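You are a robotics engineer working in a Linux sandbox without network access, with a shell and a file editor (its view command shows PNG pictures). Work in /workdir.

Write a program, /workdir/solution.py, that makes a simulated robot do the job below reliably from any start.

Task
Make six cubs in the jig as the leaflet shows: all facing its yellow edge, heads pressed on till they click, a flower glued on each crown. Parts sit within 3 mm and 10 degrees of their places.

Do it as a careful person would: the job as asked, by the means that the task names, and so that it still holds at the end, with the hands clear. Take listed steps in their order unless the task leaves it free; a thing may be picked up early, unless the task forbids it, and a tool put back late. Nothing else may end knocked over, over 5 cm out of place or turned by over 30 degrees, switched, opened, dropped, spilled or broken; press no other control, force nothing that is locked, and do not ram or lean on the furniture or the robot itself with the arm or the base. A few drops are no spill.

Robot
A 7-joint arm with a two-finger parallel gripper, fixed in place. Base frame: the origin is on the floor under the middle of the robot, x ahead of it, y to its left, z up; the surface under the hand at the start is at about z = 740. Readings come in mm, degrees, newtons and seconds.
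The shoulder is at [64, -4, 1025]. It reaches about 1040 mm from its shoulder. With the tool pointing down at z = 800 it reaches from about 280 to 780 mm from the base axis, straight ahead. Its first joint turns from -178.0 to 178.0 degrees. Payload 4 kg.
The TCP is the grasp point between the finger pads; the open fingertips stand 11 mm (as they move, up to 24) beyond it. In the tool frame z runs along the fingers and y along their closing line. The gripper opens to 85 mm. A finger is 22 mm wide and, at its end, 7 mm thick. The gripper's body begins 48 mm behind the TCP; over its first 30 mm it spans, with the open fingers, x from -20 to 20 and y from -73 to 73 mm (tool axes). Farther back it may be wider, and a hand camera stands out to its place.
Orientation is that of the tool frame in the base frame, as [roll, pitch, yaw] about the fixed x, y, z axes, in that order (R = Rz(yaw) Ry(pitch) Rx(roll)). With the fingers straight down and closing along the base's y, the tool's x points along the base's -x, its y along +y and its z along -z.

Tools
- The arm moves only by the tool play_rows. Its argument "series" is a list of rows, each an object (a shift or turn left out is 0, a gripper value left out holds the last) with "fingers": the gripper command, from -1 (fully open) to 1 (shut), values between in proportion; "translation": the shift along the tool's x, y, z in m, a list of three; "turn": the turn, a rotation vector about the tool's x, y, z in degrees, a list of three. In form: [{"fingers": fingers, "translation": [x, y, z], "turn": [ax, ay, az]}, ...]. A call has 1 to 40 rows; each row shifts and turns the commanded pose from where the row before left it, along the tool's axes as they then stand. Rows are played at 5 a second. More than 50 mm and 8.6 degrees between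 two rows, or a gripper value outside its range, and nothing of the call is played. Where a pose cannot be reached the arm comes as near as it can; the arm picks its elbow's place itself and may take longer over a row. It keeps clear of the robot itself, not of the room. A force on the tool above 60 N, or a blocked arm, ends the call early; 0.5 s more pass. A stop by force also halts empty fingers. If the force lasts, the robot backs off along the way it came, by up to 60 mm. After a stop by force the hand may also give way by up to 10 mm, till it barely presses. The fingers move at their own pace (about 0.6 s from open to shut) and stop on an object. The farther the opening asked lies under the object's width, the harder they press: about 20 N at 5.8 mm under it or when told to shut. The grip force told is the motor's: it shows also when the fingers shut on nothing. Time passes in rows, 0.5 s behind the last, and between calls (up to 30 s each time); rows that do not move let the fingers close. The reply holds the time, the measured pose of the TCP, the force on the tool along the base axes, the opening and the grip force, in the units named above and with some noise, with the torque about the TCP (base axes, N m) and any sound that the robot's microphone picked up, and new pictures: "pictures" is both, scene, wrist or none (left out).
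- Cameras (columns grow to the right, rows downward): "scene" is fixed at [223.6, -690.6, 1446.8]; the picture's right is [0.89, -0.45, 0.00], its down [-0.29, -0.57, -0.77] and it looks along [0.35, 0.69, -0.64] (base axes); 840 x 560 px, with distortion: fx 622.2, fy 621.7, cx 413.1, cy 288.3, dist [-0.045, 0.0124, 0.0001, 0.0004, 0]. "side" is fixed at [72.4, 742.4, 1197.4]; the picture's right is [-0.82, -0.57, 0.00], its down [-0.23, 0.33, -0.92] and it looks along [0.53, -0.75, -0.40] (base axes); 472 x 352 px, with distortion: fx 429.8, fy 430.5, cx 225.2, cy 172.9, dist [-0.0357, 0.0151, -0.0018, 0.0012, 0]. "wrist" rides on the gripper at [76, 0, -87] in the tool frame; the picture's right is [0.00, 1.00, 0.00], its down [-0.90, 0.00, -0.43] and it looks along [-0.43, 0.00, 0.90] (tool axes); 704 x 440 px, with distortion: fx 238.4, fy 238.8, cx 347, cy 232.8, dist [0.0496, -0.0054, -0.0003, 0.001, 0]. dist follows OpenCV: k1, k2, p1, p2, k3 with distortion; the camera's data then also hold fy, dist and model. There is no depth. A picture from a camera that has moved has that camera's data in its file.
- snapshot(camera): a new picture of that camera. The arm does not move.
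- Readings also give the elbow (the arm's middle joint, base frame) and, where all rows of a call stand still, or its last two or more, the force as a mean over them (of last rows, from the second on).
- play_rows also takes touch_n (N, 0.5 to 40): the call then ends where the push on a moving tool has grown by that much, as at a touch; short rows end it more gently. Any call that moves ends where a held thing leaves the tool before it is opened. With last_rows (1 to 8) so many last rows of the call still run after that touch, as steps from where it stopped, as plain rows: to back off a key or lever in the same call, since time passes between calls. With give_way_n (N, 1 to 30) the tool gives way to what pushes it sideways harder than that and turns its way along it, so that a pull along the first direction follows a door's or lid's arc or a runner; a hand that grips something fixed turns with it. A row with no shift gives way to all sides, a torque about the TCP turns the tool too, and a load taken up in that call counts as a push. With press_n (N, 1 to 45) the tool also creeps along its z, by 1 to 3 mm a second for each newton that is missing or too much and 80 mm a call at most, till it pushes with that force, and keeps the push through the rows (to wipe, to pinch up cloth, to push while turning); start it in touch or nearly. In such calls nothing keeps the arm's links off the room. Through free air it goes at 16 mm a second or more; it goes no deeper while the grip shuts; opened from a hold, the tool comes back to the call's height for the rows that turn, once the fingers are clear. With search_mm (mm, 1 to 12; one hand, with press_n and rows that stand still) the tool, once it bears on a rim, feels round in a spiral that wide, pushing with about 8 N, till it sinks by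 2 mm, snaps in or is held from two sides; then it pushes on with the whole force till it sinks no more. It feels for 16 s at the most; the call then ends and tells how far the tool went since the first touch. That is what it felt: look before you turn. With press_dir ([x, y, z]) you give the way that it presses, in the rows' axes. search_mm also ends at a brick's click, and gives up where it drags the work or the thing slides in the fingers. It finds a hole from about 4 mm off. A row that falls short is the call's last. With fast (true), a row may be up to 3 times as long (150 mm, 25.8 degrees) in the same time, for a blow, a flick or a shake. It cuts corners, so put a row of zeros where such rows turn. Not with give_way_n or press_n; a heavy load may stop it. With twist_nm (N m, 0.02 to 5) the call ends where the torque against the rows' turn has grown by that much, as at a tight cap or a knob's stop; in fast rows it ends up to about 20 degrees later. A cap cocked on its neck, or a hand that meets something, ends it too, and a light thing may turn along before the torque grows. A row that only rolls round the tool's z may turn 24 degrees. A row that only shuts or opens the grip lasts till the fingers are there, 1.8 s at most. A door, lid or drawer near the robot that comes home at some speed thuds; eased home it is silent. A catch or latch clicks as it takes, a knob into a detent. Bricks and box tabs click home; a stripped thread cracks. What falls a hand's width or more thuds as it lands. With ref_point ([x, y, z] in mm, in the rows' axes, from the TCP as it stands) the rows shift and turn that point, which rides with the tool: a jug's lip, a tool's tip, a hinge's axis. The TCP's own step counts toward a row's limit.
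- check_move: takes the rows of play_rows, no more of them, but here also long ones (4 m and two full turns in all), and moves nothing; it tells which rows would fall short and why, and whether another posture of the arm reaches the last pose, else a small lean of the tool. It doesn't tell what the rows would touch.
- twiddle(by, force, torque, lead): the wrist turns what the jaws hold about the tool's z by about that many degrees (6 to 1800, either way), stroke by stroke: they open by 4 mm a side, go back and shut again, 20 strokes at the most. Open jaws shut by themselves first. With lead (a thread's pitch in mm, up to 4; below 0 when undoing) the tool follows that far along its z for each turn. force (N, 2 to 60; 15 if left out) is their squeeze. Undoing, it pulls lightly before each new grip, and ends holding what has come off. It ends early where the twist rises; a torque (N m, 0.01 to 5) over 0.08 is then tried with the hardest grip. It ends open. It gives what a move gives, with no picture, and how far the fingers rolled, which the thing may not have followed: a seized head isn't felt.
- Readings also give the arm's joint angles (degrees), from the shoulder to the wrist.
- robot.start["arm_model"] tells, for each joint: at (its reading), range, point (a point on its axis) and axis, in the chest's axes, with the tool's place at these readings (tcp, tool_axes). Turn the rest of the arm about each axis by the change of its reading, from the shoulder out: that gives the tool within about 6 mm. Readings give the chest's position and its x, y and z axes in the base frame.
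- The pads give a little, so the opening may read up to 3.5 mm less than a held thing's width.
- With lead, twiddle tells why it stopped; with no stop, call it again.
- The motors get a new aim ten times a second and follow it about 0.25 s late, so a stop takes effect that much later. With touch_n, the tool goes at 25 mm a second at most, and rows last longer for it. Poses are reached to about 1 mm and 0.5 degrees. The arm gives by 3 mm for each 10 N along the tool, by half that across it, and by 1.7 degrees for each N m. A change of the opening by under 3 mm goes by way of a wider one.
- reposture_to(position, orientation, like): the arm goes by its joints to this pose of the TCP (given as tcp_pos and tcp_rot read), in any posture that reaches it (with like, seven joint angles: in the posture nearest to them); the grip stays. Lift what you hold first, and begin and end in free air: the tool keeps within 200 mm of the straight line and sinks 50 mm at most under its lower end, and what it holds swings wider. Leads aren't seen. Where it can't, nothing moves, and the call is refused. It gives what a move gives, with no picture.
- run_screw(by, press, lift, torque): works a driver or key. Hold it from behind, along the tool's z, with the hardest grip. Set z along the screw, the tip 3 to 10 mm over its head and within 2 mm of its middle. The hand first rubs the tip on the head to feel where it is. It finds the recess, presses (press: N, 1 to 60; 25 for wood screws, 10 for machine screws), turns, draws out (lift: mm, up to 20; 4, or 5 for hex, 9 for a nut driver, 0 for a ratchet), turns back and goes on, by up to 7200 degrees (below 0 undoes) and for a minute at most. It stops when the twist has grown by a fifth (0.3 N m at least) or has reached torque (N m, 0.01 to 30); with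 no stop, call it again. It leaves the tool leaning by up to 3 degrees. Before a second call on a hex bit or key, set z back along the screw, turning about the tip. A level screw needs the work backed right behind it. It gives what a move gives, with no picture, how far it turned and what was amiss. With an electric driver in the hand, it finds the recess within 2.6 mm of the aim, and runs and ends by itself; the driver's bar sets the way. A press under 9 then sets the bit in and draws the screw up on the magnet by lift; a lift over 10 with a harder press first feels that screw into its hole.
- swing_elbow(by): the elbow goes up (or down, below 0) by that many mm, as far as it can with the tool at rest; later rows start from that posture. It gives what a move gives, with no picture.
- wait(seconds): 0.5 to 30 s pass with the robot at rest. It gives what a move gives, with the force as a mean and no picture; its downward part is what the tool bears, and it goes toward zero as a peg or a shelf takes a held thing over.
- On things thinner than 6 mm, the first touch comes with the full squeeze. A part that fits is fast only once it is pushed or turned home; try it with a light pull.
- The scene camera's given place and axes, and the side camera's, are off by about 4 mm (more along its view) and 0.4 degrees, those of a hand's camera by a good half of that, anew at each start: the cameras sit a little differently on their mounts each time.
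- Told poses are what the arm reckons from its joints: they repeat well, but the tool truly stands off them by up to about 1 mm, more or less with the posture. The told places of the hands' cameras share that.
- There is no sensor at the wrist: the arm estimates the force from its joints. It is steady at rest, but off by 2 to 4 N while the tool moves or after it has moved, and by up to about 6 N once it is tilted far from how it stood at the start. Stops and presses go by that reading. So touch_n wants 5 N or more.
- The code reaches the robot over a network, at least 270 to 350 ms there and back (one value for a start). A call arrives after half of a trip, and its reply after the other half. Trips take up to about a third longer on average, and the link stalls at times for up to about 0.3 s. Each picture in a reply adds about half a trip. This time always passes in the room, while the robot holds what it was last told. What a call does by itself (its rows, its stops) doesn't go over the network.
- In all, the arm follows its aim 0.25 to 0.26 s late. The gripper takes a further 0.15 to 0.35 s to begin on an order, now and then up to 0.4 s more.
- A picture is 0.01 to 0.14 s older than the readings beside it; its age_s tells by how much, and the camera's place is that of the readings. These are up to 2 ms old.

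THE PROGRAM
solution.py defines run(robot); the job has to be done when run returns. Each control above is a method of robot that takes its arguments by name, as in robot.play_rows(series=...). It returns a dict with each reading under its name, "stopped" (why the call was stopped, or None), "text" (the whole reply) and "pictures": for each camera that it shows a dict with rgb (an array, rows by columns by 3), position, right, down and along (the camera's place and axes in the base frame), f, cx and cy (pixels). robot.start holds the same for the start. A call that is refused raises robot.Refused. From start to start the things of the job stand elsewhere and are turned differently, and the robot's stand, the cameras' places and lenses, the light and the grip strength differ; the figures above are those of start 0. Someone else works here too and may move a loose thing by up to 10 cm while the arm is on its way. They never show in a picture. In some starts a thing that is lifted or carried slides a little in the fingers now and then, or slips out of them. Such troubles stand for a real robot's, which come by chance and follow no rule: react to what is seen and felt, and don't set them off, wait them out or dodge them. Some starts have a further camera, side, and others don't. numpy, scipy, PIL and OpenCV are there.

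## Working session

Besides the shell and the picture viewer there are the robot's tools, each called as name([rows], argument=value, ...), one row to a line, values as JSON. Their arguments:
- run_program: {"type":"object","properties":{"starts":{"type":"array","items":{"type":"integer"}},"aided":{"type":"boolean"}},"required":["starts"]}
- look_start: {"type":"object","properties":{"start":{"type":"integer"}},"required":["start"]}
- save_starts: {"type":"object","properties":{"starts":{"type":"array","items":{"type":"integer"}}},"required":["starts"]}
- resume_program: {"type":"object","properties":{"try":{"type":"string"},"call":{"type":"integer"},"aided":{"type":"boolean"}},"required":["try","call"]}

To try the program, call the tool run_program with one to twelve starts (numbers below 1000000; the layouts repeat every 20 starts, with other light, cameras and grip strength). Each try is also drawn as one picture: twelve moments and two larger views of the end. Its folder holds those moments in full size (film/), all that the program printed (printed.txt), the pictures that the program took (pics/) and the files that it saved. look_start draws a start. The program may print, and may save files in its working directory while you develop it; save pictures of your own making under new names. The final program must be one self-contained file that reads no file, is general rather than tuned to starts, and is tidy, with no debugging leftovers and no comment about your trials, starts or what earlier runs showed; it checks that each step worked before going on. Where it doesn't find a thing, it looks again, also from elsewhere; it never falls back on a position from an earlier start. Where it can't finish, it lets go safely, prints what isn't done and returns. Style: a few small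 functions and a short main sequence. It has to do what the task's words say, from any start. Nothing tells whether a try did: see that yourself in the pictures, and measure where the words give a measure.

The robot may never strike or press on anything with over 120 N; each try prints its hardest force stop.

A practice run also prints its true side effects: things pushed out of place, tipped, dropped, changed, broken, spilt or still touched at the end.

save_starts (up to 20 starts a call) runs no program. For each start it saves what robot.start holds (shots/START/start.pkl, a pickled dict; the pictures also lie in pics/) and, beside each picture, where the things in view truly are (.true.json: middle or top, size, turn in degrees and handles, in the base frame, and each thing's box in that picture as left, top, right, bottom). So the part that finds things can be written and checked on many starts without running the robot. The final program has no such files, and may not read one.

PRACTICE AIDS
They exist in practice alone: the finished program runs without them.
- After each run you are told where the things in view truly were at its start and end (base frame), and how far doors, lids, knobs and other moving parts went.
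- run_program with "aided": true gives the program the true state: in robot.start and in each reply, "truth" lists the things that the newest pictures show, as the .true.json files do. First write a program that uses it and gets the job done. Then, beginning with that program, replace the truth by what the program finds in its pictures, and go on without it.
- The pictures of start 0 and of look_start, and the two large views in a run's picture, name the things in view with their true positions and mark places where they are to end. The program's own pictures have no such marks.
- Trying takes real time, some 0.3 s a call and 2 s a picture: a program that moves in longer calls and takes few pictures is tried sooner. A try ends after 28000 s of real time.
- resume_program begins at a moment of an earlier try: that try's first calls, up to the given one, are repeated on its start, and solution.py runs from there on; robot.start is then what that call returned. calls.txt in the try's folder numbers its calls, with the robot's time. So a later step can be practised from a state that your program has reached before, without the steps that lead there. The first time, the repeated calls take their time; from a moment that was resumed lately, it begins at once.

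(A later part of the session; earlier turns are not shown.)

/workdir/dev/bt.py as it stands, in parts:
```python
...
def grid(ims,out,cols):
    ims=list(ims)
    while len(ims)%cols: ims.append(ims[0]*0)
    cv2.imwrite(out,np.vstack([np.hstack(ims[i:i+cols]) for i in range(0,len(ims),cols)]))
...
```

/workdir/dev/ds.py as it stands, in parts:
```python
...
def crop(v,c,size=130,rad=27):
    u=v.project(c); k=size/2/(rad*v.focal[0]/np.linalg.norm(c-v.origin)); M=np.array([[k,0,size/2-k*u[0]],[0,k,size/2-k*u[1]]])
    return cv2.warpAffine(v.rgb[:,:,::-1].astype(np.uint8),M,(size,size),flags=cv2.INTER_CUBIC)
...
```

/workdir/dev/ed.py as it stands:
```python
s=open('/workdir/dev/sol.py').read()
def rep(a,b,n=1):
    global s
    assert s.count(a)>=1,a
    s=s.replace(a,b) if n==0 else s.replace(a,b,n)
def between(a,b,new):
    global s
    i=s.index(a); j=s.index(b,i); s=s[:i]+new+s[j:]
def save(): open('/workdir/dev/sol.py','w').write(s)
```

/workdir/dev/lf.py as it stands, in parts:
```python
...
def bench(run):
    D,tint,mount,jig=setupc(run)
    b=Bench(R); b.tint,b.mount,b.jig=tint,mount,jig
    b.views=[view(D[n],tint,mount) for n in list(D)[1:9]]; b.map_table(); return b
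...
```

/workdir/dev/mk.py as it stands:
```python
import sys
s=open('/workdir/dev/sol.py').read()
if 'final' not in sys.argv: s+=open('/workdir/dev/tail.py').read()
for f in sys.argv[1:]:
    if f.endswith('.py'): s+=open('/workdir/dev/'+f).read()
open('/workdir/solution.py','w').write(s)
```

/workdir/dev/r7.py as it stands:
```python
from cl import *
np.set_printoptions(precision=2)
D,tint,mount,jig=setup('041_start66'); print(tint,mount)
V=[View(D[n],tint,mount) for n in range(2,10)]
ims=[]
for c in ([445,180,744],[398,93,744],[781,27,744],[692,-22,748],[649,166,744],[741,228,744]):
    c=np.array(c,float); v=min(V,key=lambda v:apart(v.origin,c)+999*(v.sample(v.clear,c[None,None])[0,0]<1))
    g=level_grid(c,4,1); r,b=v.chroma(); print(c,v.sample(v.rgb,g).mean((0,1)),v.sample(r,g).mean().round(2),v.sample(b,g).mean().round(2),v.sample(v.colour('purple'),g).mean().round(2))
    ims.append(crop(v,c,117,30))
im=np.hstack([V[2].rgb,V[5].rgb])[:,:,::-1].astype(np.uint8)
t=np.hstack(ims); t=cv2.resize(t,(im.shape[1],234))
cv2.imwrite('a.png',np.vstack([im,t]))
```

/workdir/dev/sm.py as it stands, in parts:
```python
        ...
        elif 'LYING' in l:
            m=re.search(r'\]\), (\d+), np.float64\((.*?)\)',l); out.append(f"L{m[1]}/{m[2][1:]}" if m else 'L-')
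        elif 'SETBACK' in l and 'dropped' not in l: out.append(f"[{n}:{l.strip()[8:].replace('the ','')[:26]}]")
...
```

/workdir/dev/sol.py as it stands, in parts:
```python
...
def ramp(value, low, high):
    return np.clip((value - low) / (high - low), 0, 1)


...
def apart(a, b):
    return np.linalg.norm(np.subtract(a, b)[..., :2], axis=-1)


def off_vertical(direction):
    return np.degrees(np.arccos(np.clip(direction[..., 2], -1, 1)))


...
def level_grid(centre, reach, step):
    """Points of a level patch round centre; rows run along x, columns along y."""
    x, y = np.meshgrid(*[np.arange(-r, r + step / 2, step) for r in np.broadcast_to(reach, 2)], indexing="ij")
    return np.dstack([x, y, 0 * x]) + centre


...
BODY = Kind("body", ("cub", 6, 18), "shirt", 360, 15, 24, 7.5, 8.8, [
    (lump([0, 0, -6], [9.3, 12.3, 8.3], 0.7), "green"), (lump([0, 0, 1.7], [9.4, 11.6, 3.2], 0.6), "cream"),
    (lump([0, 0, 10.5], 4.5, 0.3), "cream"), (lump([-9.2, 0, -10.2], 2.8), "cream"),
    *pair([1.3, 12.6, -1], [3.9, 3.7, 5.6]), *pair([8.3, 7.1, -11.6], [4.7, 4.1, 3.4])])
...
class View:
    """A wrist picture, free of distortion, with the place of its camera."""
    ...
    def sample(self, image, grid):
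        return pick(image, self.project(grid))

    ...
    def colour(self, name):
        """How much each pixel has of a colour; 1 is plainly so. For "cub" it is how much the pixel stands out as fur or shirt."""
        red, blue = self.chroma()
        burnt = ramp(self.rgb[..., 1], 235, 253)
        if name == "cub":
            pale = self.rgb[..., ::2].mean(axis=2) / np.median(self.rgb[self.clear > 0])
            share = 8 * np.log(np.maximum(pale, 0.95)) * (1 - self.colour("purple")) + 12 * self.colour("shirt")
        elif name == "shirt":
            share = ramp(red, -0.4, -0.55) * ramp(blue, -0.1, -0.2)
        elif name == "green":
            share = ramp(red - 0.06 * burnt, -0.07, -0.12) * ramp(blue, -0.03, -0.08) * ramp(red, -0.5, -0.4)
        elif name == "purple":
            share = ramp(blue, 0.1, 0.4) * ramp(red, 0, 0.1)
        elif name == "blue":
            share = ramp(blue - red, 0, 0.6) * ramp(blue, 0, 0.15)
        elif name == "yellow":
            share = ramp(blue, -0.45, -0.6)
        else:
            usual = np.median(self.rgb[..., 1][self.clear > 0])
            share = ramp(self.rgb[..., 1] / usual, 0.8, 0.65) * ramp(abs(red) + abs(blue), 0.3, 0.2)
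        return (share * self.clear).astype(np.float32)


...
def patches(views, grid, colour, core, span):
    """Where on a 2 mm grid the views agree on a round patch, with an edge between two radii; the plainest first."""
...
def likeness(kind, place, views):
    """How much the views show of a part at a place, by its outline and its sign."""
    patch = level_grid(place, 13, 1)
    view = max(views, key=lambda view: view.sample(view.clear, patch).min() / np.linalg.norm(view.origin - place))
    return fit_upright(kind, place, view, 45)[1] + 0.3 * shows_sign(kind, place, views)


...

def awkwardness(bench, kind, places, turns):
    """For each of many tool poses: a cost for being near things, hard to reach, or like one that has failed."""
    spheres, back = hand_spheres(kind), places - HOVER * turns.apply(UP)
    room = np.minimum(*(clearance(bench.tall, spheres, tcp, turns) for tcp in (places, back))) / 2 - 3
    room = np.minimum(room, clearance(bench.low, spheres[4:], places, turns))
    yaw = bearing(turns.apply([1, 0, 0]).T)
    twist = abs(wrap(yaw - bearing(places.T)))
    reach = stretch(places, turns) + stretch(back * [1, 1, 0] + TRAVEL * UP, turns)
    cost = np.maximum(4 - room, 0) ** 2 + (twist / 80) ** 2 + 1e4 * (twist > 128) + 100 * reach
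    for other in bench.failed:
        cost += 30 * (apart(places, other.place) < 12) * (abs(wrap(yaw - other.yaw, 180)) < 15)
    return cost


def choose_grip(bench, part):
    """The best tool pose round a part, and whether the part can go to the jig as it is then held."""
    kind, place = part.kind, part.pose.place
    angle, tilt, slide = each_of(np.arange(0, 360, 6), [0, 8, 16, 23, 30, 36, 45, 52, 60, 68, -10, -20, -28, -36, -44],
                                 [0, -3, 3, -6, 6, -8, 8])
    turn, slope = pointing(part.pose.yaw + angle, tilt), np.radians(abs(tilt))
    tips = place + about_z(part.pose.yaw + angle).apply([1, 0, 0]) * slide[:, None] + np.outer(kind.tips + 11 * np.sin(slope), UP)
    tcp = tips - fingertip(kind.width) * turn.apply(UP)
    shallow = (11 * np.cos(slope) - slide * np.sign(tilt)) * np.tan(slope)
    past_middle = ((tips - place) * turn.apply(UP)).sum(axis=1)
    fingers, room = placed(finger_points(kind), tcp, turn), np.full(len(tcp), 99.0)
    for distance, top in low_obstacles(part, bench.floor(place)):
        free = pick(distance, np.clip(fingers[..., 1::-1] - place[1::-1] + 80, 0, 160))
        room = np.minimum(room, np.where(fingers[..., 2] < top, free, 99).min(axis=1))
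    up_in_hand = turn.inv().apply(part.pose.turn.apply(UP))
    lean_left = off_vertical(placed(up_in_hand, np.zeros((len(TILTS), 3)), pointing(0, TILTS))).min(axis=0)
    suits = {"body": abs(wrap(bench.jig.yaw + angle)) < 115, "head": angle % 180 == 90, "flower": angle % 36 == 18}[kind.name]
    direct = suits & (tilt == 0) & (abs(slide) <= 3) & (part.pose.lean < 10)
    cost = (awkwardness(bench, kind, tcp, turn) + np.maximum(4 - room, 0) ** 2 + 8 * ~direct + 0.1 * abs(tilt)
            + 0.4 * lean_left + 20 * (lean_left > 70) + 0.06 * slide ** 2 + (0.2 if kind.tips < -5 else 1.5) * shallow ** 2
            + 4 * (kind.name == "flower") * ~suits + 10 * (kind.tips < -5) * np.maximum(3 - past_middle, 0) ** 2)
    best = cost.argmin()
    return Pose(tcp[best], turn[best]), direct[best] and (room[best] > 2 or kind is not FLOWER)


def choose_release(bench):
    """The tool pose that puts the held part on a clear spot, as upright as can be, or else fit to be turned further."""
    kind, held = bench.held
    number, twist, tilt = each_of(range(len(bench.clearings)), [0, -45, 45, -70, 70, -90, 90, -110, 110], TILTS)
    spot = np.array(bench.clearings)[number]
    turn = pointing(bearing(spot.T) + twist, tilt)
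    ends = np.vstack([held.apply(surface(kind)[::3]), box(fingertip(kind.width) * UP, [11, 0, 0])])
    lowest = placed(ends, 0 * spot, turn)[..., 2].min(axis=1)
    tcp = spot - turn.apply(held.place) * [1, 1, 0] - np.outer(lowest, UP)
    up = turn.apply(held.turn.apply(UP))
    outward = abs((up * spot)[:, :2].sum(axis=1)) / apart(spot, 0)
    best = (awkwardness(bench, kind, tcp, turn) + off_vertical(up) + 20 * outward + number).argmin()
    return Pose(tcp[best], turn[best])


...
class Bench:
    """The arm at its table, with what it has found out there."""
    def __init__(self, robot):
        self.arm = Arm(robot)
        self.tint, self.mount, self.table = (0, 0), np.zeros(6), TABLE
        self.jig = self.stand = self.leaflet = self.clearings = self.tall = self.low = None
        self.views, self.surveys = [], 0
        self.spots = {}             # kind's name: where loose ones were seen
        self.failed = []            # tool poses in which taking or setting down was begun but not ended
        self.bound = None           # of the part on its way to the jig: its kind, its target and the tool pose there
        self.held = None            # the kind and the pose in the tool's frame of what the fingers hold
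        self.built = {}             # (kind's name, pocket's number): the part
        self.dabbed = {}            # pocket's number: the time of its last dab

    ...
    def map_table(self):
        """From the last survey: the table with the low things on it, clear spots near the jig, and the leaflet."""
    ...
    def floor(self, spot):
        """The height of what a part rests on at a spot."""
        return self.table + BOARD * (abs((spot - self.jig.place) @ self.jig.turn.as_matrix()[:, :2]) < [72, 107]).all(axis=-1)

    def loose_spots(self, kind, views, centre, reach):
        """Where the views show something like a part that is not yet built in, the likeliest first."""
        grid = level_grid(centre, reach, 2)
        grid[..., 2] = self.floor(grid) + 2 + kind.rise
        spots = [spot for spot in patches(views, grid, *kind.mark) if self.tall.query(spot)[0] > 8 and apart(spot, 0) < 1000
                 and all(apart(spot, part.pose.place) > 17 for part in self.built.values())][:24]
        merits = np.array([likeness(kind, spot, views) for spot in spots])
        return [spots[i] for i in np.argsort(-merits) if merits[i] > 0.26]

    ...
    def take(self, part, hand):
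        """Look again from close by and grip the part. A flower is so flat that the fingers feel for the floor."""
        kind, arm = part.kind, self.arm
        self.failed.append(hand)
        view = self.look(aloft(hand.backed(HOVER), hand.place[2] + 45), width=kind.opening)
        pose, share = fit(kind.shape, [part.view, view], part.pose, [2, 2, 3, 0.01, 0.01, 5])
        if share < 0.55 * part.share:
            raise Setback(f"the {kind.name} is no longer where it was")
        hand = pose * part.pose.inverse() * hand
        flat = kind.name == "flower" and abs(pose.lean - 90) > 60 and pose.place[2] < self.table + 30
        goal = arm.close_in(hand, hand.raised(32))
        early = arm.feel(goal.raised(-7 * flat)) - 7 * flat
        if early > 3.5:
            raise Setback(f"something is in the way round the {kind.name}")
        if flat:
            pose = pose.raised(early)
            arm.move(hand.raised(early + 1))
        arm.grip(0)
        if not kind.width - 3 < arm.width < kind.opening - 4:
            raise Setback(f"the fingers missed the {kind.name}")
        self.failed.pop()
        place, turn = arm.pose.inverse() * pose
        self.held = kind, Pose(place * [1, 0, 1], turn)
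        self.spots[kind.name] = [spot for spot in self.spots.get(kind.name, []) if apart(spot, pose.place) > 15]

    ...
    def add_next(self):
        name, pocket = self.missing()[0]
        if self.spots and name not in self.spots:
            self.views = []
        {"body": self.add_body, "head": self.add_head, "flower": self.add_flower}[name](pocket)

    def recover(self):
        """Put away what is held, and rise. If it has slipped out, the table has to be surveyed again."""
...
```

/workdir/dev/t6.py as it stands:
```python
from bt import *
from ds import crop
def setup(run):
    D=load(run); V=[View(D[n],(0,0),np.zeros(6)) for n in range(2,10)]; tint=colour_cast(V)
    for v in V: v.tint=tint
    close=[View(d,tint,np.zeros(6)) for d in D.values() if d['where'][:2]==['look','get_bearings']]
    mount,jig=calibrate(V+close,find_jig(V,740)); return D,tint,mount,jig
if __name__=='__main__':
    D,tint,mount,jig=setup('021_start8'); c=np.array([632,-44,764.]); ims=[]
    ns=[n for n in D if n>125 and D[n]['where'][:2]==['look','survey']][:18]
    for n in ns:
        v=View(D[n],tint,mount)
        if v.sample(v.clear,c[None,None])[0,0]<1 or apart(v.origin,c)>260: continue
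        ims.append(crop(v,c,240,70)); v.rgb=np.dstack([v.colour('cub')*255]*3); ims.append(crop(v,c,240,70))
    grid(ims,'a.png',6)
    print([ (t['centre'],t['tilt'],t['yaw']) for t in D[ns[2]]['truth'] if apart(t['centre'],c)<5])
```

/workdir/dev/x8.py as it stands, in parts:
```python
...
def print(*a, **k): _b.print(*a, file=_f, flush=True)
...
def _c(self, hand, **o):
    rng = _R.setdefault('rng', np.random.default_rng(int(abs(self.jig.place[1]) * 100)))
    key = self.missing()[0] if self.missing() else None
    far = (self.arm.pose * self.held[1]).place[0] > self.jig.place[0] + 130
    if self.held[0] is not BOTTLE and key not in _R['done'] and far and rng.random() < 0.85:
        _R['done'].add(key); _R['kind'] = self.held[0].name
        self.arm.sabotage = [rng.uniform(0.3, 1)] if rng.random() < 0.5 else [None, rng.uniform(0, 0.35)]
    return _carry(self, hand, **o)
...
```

```bash
cd /workdir/dev; cat > e.py <<'E'
from ed import *
rep('''        burnt = ramp(self.rgb[..., 1], 235, 253)
''','''        _, green_burnt, blue_burnt = ramp(self.rgb, 235, 253).transpose(2, 0, 1)
''')
rep("ramp(red - 0.06 * burnt, -0.07, -0.12)","ramp(red - 0.06 * green_burnt, -0.07, -0.12)")
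rep("share = ramp(blue, 0.1, 0.4) * ramp(red, 0, 0.1)","share = ramp(blue * (1 + 1.5 * blue_burnt), 0.1, 0.4) * ramp(red, 0, 0.1)")
rep('''def awkwardness(bench, kind, places, turns):
    """For each of many tool poses: a cost for being near things, hard to reach, or like one that has failed."""''','''def awkwardness(bench, kind, places, turns, tried=()):
    """For each of many tool poses: a cost for being near things, hard to reach, or like one that has been tried."""''')
rep("    for other in bench.failed:\n","    for other in tried:\n")
rep("cost = (awkwardness(bench, kind, tcp, turn) + np.maximum(4 - room, 0) ** 2 + 8 * ~direct + 0.1 * abs(tilt)\n",
    "cost = (awkwardness(bench, kind, tcp, turn, bench.misses) + np.maximum(4 - room, 0) ** 2 + 8 * ~direct + 0.1 * abs(tilt)\n")
rep("best = (awkwardness(bench, kind, tcp, turn) + off_vertical(up)","best = (awkwardness(bench, kind, tcp, turn, bench.releases) + off_vertical(up)")
rep('''        self.failed = []            # tool poses in which taking or setting down was begun but not ended
''','''        self.misses = []            # since the last part was built in: tool poses in which a grip failed
        self.releases = []          # and those that were chosen for setting a part down
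''')
rep('''        self.failed.append(hand)
        view =''','''        self.misses.append(hand)
        view =''')
rep('''        self.failed.pop()
        place, turn''','''        self.misses.pop()
        place, turn''')
rep('''        self.failed.append(hand)
        self.carry''','''        self.releases.append(hand)
        self.carry''')
rep('''        self.failed.pop()
''','')
rep('''        {"body": self.add_body, "head": self.add_head, "flower": self.add_flower}[name](pocket)
''','''        {"body": self.add_body, "head": self.add_head, "flower": self.add_flower}[name](pocket)
        self.misses, self.releases = [], []
''')
save()
E
python e.py; python lint.py; grep -n "failed" sol.py; python r7.py; cd ../runs; grep -E "^    fit|SETBACK|DROP|LYING|choose_" 041_start77/dbg.txt | sed 's/array//; s/np.float64//; s/np.//' | grep -vE "fit_upright.*share 0.[012][0-9] $" | cut -c1-160 | awk '/DROP/{f=1} f' | grep -v find_stand | head -60
```

```text
unused {'run'}
135 1107
690:        self.misses = []            # since the last part was built in: tool poses in which a grip failed
[0.01 0.02] [-0.9  -1.1   5.12 -0.21 -0.29 -0.2 ]
[445. 180. 744.] [251.64 213.3  251.93] 0.15 0.15 0.73
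[398.  93. 744.] [252.11 210.38 252.04] 0.17 0.16 0.84
[781.  27. 744.] [252.57 195.8  252.9 ] 0.24 0.24 1.0
[692. -22. 748.] [249.15 172.09 251.94] 0.35 0.36 1.0
[649. 166. 744.] [250.36 197.14 250.91] 0.22 0.22 0.95
[741. 228. 744.] [245.92 168.08 252.09] 0.36 0.38 1.0
DROP body 0.25 [726.6  55.9 871.7]
  SETBACK dropped
    fit fit_upright body [399.5 315.9 757.7] yaw -21.0 lean 0.0 share 0.52 | true [400.0, 316.0, 755.0] yaw -20 tilt 0 err [ 0.5 -0.5  2.7] -1
    fit fit_upright body [579.2 408.4 757.7] yaw 114.1 lean 0.0 share 0.55 | true [580.0, 408.0, 755.0] yaw 114 tilt 0 err [-1.2  1.4  2.7] 0
    fit fit_upright body [ 636.2 -420.   757.7] yaw 79.6 lean 0.0 share 0.31 
    fit fit_upright body [578.9 190.1 757.7] yaw 21.3 lean 0.0 share 0.49 | true [581.0, 190.0, 759.0] yaw 21 tilt 0 err [-1.1  0.5 -1.3] 0
    fit fit_upright body [648.6 275.6 757.7] yaw 172.2 lean 0.0 share 0.58 | true [648.0, 274.0, 759.0] yaw 172 tilt 0 err [-0.5  1.8 -1.3] 0
    fit fit_upright body [580.  408.3 757.7] yaw 114.2 lean 0.0 share 0.72 | true [580.0, 408.0, 755.0] yaw 114 tilt 0 err [-0.4  1.3  2.7] 0
    fit fit_upright body [580.  408.3 757.7] yaw 114.0 lean 0.0 share 0.71 | true [580.0, 408.0, 755.0] yaw 114 tilt 0 err [-0.4  1.3  2.7] 0
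    choose_grip [(([580. , 408.3, 789.1]), (36.0), 0), True_]
    fit take body [580.  408.3 758.1] yaw 114.1 lean 0.0 share 0.00 
  SETBACK the body is no longer where it was
    fit fit_upright body [641.2 417.4 757.7] yaw 114.9 lean 0.0 share 0.50 | true [641.0, 418.0, 755.0] yaw 115 tilt 0 err [-0.2  0.4  2.7] -0
    fit fit_upright body [641.5 417.4 757.7] yaw 114.5 lean 0.0 share 0.68 | true [641.0, 418.0, 755.0] yaw 115 tilt 0 err [0.1 0.4 2.7] -0
    fit fit_upright body [641.5 417.5 757.7] yaw 114.6 lean 0.0 share 0.68 | true [641.0, 418.0, 755.0] yaw 115 tilt 0 err [0.1 0.5 2.7] -0
    choose_grip [(([641.3, 417.3, 790.4]), (30.6), 8), False_]
    fit take body [641.7 417.5 756.3] yaw 114.6 lean 0.0 share 0.62 | true [641.0, 418.0, 755.0] yaw 115 tilt 0 err [0.2 0.5 1.3] -0
    choose_release [(([419.5, -12. , 788.8]), (-1.6), 8)]
    fit fit_upright body [421.5 -13.8 757.7] yaw 83.0 lean 0.0 share 0.70 | true [421.0, -13.0, 755.0] yaw 83 tilt 0 err [0.7 0.2 2.7] 0
    fit fit_upright body [421.5 -13.8 757.7] yaw 82.9 lean 0.0 share 0.70 | true [421.0, -13.0, 755.0] yaw 83 tilt 0 err [0.7 0.2 2.7] -0
    choose_grip [(([421.5, -13.8, 789.1]), (-1.1), 0), True_]
    fit take body [421.6 -13.7 755.9] yaw 82.9 lean 0.0 share 0.57 | true [421.0, -13.0, 755.0] yaw 83 tilt 0 err [0.7 0.4 0.9] -0
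    fit see_held body [545.9 -11.8 797. ] yaw -179.9 lean 0.1 share 0.37 | true [544.0, -12.0, 796.0] yaw -180 tilt 1 err [0.8 0.2 1. ] 0
    fit leave body [545.  -11.2 769.7] yaw 179.2 lean 0.1 share 0.47 | true [544.0, -11.0, 769.0] yaw 179 tilt 0 err [-0.1 -0.2  0.7] 0
    fit fit_upright body [649.8 275.2 757.7] yaw 172.0 lean 0.0 share 0.59 | true [648.0, 274.0, 759.0] yaw 172 tilt 0 err [ 0.8  1.4 -1.3] 0
    fit fit_upright body [580.3 190.3 757.7] yaw 21.9 lean 0.0 share 0.63 | true [581.0, 190.0, 759.0] yaw 21 tilt 0 err [ 0.4  0.7 -1.3] 1
    fit fit_upright body [580.3 190.4 757.7] yaw 21.8 lean 0.0 share 0.63 | true [581.0, 190.0, 759.0] yaw 21 tilt 0 err [ 0.4  0.8 -1.3] 1
    choose_grip [(([580.3, 190.4, 789.1]), (-44.2), 0), True_]
    fit take body [580.3 190.4 759.6] yaw 21.7 lean 0.0 share 0.56 | true [581.0, 190.0, 759.0] yaw 21 tilt 0 err [0.3 0.8 0.6] 1
    fit see_held body [545.1  52.  796. ] yaw -179.9 lean 0.2 share 0.36 | true [544.0, 52.0, 796.0] yaw -180 tilt 1 err [-0. -0.  0.] 0
    fit leave body [544.7  52.9 769.7] yaw 179.6 lean 0.1 share 0.44 | true [543.0, 53.0, 769.0] yaw -180 tilt 0 err [ 0.6 -0.1  0.7] -0
    fit fit_upright body [649.4 274.4 757.7] yaw 172.6 lean 0.0 share 0.63 | true [648.0, 274.0, 759.0] yaw 172 tilt 0 err [ 0.3  0.5 -1.3] 1
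    fit fit_upright body [649.4 274.4 757.7] yaw 172.2 lean 0.0 share 0.63 | true [648.0, 274.0, 759.0] yaw 172 tilt 0 err [ 0.3  0.6 -1.3] 0
    choose_grip [(([649.4, 274.4, 789.1]), (22.2), 0), True_]
    fit take body [649.3 274.1 760.8] yaw 171.9 lean 0.0 share 0.59 | true [648.0, 274.0, 759.0] yaw 172 tilt 0 err [0.2 0.3 1.8] -0
    fit see_held body [608.2 -75.2 796.2] yaw -179.0 lean 0.1 share 0.31 | true [606.0, -75.0, 795.0] yaw -179 tilt 0 err [ 1.1 -0.2  1.2] 0
    fit leave body [606.2 -74.1 769.7] yaw -179.4 lean 0.1 share 0.50 | true [605.0, -74.0, 769.0] yaw -180 tilt 0 err [ 0.1 -0.1  0.7] 1
    fit fit_upright body [399.  315.9 757.7] yaw -20.2 lean 0.0 share 0.66 | true [400.0, 316.0, 755.0] yaw -20 tilt 0 err [ 0.1 -0.4  2.7] -0
    fit fit_upright body [399.  315.9 757.7] yaw -20.3 lean 0.0 share 0.66 | true [400.0, 316.0, 755.0] yaw -20 tilt 0 err [ 0.1 -0.5  2.7] -0
    choose_grip [(([399. , 315.9, 789.1]), (45.7), 0), True_]
    fit take body [399.1 316.  755.6] yaw -20.1 lean 0.0 share 0.58 | true [400.0, 316.0, 755.0] yaw -20 tilt 0 err [ 0.1 -0.4  0.6] -0
    fit see_held body [607.6 -11.7 796.2] yaw -179.2 lean 0.3 share 0.51 | true [606.0, -12.0, 796.0] yaw -180 tilt 0 err [0.5 0.3 0.2] 1
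    fit leave body [607.2 -10.5 769.7] yaw 179.4 lean 0.0 share 0.50 | true [606.0, -10.0, 769.0] yaw 179 tilt 0 err [ 0.1 -0.5  0.7] 0
    fit fit_upright body [726.   53.9 757.7] yaw 70.9 lean 0.0 share 0.34 | true [724.0, 54.0, 759.0] yaw 71 tilt 0 err [ 2.3  0.9 -1.3] -0
    fit fit_upright body [724.2  53.9 757.7] yaw 70.6 lean 0.0 share 0.50 | true [724.0, 54.0, 759.0] yaw 71 tilt 0 err [ 0.6  1.  -1.3] -0
    fit fit_upright body [724.2  53.9 757.7] yaw 70.7 lean 0.0 share 0.50 | true [724.0, 54.0, 759.0] yaw 71 tilt 0 err [ 0.5  1.  -1.3] -0
    choose_grip [(([724.2,  53.9, 789.1]), (4.7), 0), True_]
    fit take body [724.2  53.7 760.6] yaw 70.8 lean 0.0 share 0.39 | true [724.0, 54.0, 759.0] yaw 71 tilt 0 err [0.5 0.7 1.6] -0
DROP body 0.88 [724.2  54.2 848.6]
  SETBACK dropped
    fit fit_upright body [ 636.6 -420.1  757.7] yaw 82.4 lean 0.0 share 0.30 
    fit fit_upright body [ 665.8 -231.9  757.7] yaw 47.1 lean 0.0 share 0.33 
    fit fit_upright body [ 637.1 -420.1  757.7] yaw 89.3 lean 0.0 share 0.31 
  SETBACK no loose body is in sight
    fit fit_upright body [ 636.6 -419.8  757.7] yaw 91.1 lean 0.0 share 0.30 
    fit fit_upright body [ 636.5 -419.7  757.7] yaw 82.7 lean 0.0 share 0.32 
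  SETBACK no loose body is in sight
    fit fit_upright body [ 455.9 -444.4  757.7] yaw 76.3 lean 0.0 share 0.30 
    fit fit_upright body [ 636.3 -420.1  757.7] yaw 85.4 lean 0.0 share 0.30 
  SETBACK no loose body is in sight
```

```bash
cd /workdir/runs; grep -nE "DROP|SETBACK|fit fit_upright body \[ ?7[0-9][0-9]|LYING" 041_start77/dbg.txt | sed -n 1,22p | cut -c1-170; n=$(grep -n "DROP body 0.88" 041_start77/dbg.txt | cut -d: -f1); sed -n "$((n-1)),$((n+22))p" 041_start77/dbg.txt | cut -c1-90; cd ../dev; cat > r9.py <<'E'
from cl import *
import sol
D,tint,mount,jig=setup('041_start77')
class R: start=dict(tcp_pos=[400,0,1000],tcp_rot=[180,0,0])
b=Bench(R); b.tint,b.mount,b.jig,b.table=tint,mount,jig,740.7
t=open('/workdir/runs/041_start77/dbg.txt').read(); k=int(re.findall(r'\n(\d+) t\d+ [^\n]*\nDROP body 0.88',t)[0])
ns=[n for n in D if n>k and D[n]['where'][:2]==['look','survey']]
c=np.array([724,54,757.7]); ims=[]
for S in ([ns[:8],ns[8:18]]):
    b.views=[View(D[n],tint,mount) for n in S]; b.map_table()
    print([ (t['centre'],t['tilt'],t['yaw']) for n in S for t in D[n]['truth'] if apart(t['centre'],c)<25][:1])
    g=level_grid(c,60,2); print('patches',patches(b.views,g,*BODY.mark),'like',likeness(BODY,c,b.views))
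    for v in b.views:
        if v.sample(v.clear,c[None,None])[0,0]<1 or apart(v.origin,c)>330: continue
        ims.append(crop(v,c,170,45)); x=v.rgb; m=np.dstack([v.colour('cub')*100]*3).clip(0,255); v.rgb=m; ims.append(crop(v,c,170,45)); v.rgb=x
grid(ims[:24],'a.png',8)
E
python r9.py
```

```text
23:    fit fit_upright body [792.5  71.5 757.7] yaw 90.9 lean 0.0 share 0.55 | true [792.0, 72.0, 755.0] yaw 91 tilt 0 err [0.5 0.6 2.7] -0
32:    fit fit_upright body [ 736.1 -251.5  757.7] yaw 10.9 lean 0.0 share 0.21 
79:    fit fit_upright body [793.2  71.1 757.7] yaw 90.9 lean 0.0 share 0.64 | true [792.0, 72.0, 755.0] yaw 91 tilt 0 err [1.2 0.2 2.7] -0
82:    fit fit_upright body [793.2  71.  757.7] yaw 90.8 lean 0.0 share 0.66 | true [792.0, 72.0, 755.0] yaw 91 tilt 0 err [1.2 0.1 2.7] -0
97:DROP body 0.25 [726.6  55.9 871.7]
98:  SETBACK dropped
127:    fit fit_upright body [ 736.5 -259.7  757.7] yaw -178.5 lean 0.0 share 0.21 
140:    fit fit_upright body [733.9  86.1 757.7] yaw 16.1 lean 0.0 share 0.17 
167:  SETBACK the body is no longer where it was
333:    fit fit_upright body [ 736.1 -252.2  757.7] yaw 10.2 lean 0.0 share 0.20 
341:    fit fit_upright body [730.4  96.2 757.7] yaw 62.5 lean 0.0 share 0.22 
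372:    fit fit_upright body [ 737.  -254.8  757.7] yaw 176.7 lean 0.0 share 0.19 
381:    fit fit_upright body [731.6  90.3 757.7] yaw 36.5 lean 0.0 share 0.18 
396:    fit fit_upright body [726.   53.9 757.7] yaw 70.9 lean 0.0 share 0.34 | true [724.0, 54.0, 759.0] yaw 71 tilt 0 err [ 2.3  0.9 -1.3] -0
404:    fit fit_upright body [736.8  86.7 757.7] yaw 19.5 lean 0.0 share 0.10 
405:    fit fit_upright body [724.2  53.9 757.7] yaw 70.6 lean 0.0 share 0.50 | true [724.0, 54.0, 759.0] yaw 71 tilt 0 err [ 0.6  1.  -1.3] -0
408:    fit fit_upright body [736.7  31.2 757.7] yaw -145.5 lean 0.0 share 0.13 
410:    fit fit_upright body [724.2  53.9 757.7] yaw 70.7 lean 0.0 share 0.50 | true [724.0, 54.0, 759.0] yaw 71 tilt 0 err [ 0.5  1.  -1.3] -0
422:DROP body 0.88 [724.2  54.2 848.6]
423:  SETBACK dropped
448:    fit fit_upright body [ 735.9 -251.8  757.7] yaw 9.5 lean 0.0 share 0.20 
456:    fit fit_upright body [729.6  96.5 757.7] yaw 66.3 lean 0.0 share 0.21 
148 t436 grip<carry<line_up n1 [724.2  54.2 848.6] [-180.   -0.    5.] F [ 1. -1. -2.] w 0
DROP body 0.88 [724.2  54.2 848.6]
  SETBACK dropped
148: dropped
149 t437 wait<recover n0 [724.2  54.3 848.5] [-180.   -0.    5.] F [ 0. -1. -1.] w 0.0 20.
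150 t438 grip<recover n1 [724.2  54.2 848.6] [-180.   -0.    5.] F [ 0. -1. -1.] w 6.1 0.1
151 t440 recover n4 [724.4  54.3 929.9] [-180.   -0.    5.] F [-0.  0. -2.] w 6.1 0.1 q [-
152 t442 straighten<recover n6 [597.8  44.6 989.5] [-180.   -0.    5.] F [ 1. -0. -1.] w 6
153 t445 reposture<straighten<recover n0 [598.2  44.1 989.8] [180.   0.   4.] F [ 0.  0. -
154 t448 look<fallen_in<add_body n6 [547.4  48.5 911.9] [180. -10.   5.] F [1. 0. 1.] w 85
    fit fit_upright body [610.5  52.1 769.7] yaw 126.3 lean 0.0 share 0.19 
155 t453 look<survey<find n15 [ 429.6 -419.9  999.4] [-180.   -0.    0.] F [ 1. -0. -0.] w
156 t456 look<survey<find n11 [ 429.7 -139.7  999.5] [-180.   -0.    0.] F [ 0. -1. -1.] w
157 t459 look<survey<find n11 [430.  140.1 999.8] [-180.   -0.    0.] F [ 1. -2. -0.] w 85
158 t462 look<survey<find n11 [430.2 420.1 999.7] [180.   0.   0.] F [ 0.  0. -1.] w 85.1 
159 t465 look<survey<find n9 [620.2 419.5 999.7] [-180.  -20.   -0.] F [ 2.  0. -1.] w 85.
160 t468 look<survey<find n11 [ 620.   140.3 1000.2] [180. -20.   0.] F [ 2.  0. -1.] w 85
161 t472 look<survey<find n11 [ 620.2 -139.7  999.9] [180. -20.   0.] F [ 2. -1. -1.] w 85
162 t475 look<survey<find n11 [ 620.  -420.   999.5] [180. -20.  -0.] F [ 0. -0. -1.] w 85
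163 t478 look<find_stand<find n9 [ 615.6 -223.5  971.8] [-180.  -10.  -20.] F [ 1. -0. -1.
    fit find_stand glue [ 762.  -254.7  741.1] yaw -0.9 lean 0.0 share 0.42 
    fit fit_upright body [ 637.1 -420.2  757.7] yaw 92.8 lean 0.0 share 0.28 
    fit fit_upright body [ 457.8 -423.5  757.7] yaw -97.4 lean 0.0 share 0.27 
    fit fit_upright body [362.1 -98.4 757.7] yaw 89.5 lean 0.0 share 0.21 
[([723.0, 55.0, 759.0], 0, 163.0)]
patches [[732.   24.  757.7]
 [702.   82.  757.7]
 [732.   82.  757.7]
 [726.   54.  757.7]] like 0.22678979405963554
[([723.0, 55.0, 759.0], 0, 163.0)]
patches [[734.   24.  757.7]
 [732.   82.  757.7]
 [702.   82.  757.7]
 [728.   52.  757.7]] like 0.620800408691069
```

View /workdir/dev/a.png

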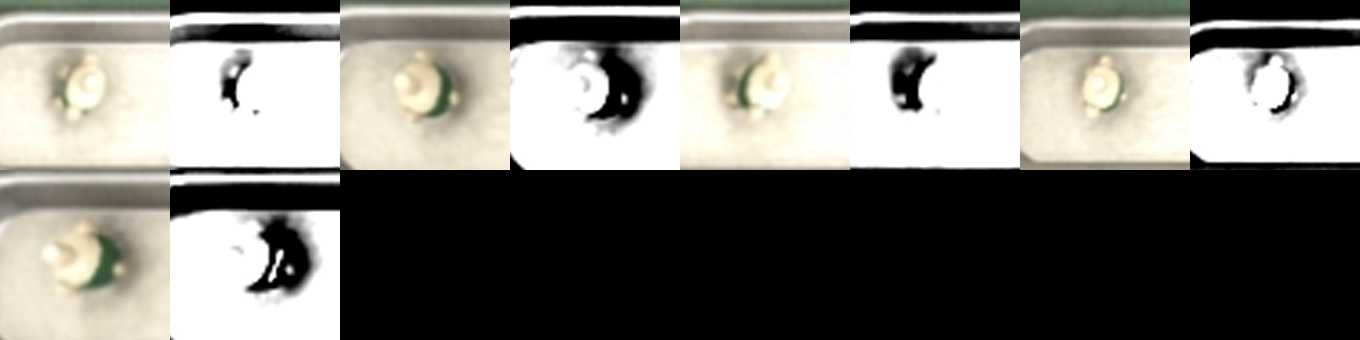

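```bash
cd /workdir/dev; cat > r10.py <<'E'
from cl import *
import sol,time
D,tint,mount,jig=setup('041_start77')
class R: start=dict(tcp_pos=[400,0,1000],tcp_rot=[180,0,0])
b=Bench(R); b.tint,b.mount,b.jig,b.table=tint,mount,jig,740.7
t=open('/workdir/runs/041_start77/dbg.txt').read(); k=int(re.findall(r'\n(\d+) t\d+ [^\n]*\nDROP body 0.88',t)[0])
ns=[n for n in D if n>k and D[n]['where'][:2]==['look','survey']]
c=np.array([724,54,757.7])
for S in ([ns[:8],ns[8:18],ns[18:26],ns[26:36]]):
    b.views=[View(D[n],tint,mount) for n in S]; b.map_table()
    g=level_grid([580,0,0],(400,680),2); g[...,2]=b.floor(g)+17
    P=[s for s in patches(b.views,g,*BODY.mark) if b.tall.query(s)[0]>8 and apart(s,0)<1000]
    t0=time.time(); r=[(i,s,round(likeness(BODY,s,b.views),2)) for i,s in enumerate(P) if apart(s,c)<12]; print(len(P),r,time.time()-t0)
E
python r10.py; sed -n '/no loose body/,$p' ../runs/041_start77/dbg.txt | grep -E "fit_upright body \[ ?7[12][0-9]\.. +5|examine|LYING" | head -8 | cut -c1-120
```

```text
44 [(37, array([726. ,  54. , 757.7]), np.float64(0.23))] 0.18805956840515137
44 [(32, array([728. ,  52. , 757.7]), np.float64(0.32))] 0.2007129192352295
40 [(33, array([726. ,  54. , 757.7]), np.float64(0.21))] 0.24045825004577637
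45 [(31, array([726. ,  52. , 757.7]), np.float64(0.62))] 0.25568199157714844
209 t654 look<examine<find n10 [488.  -35.9 912.1] [-180.  -10.   -4.] F [-0.  0. -0.] w 85.1 0.0 q [19, 20, 31, 112, -1
210 t658 look<examine<find n12 [ 587.5 -379.5  911.7] [180. -10. -33.] F [ 4. -2. -1.] w 85.1 0.1 q [-19, 48, 36, 64, -3
211 t661 look<examine<find n8 [ 412.  -392.9  911.8] [-180.  -10.  -44.] F [ 3. -1. -0.] w 85.1 0.0 q [-22, 34, 40, 94, 
221 t698 look<examine<find n8 [ 587.2 -380.3  911.4] [-180.  -10.  -33.] F [ 2. -2.  0.] w 85.1 0.1 q [-24, 46, 24, 64, 
233 t744 look<examine<find n10 [487.8 -35.9 912.1] [-180.  -10.   -4.] F [ 1. -0. -0.] w 85.1 0.2 q [-14, 20, -12, 111, 
234 t749 look<examine<find n12 [ 587.7 -379.8  911.1] [-180.  -10.  -33.] F [ 1. -1. -0.] w 85.1 0.1 q [-37, 45, -2, 63,
235 t752 look<examine<find n8 [ 412.4 -395.   911.1] [-180.  -10.  -44.] F [ 1. -1.  0.] w 85.1 0.0 q [-48, 30, 0, 92, -
250 t796 look<examine<find n8 [ 587.1 -379.5  911.9] [-180.  -10.  -33.] F [ 2. -2. -1.] w 85.1 0.1 q [-43, 46, -15, 63,
```

```bash
cd /workdir/dev; sed -i 's/for part in self.built.values())\]\[:24\]/for part in self.built.values())][:60]/' sol.py; grep -c '\[:60\]' sol.py; sed -i 's/and far and rng.random() < 0.85:/and rng.random() < (0.85 if far else 0.12):/' x8.py; python mk.py x8.py; cp sol.py sol_v9.py; rm -rf /workdir/runs/0[01]*_start*/pics /workdir/runs/033_*/pics; df -h /workdir | tail -1
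```

```text
1
/dev/vda        252G   20G   63G  24% /
```

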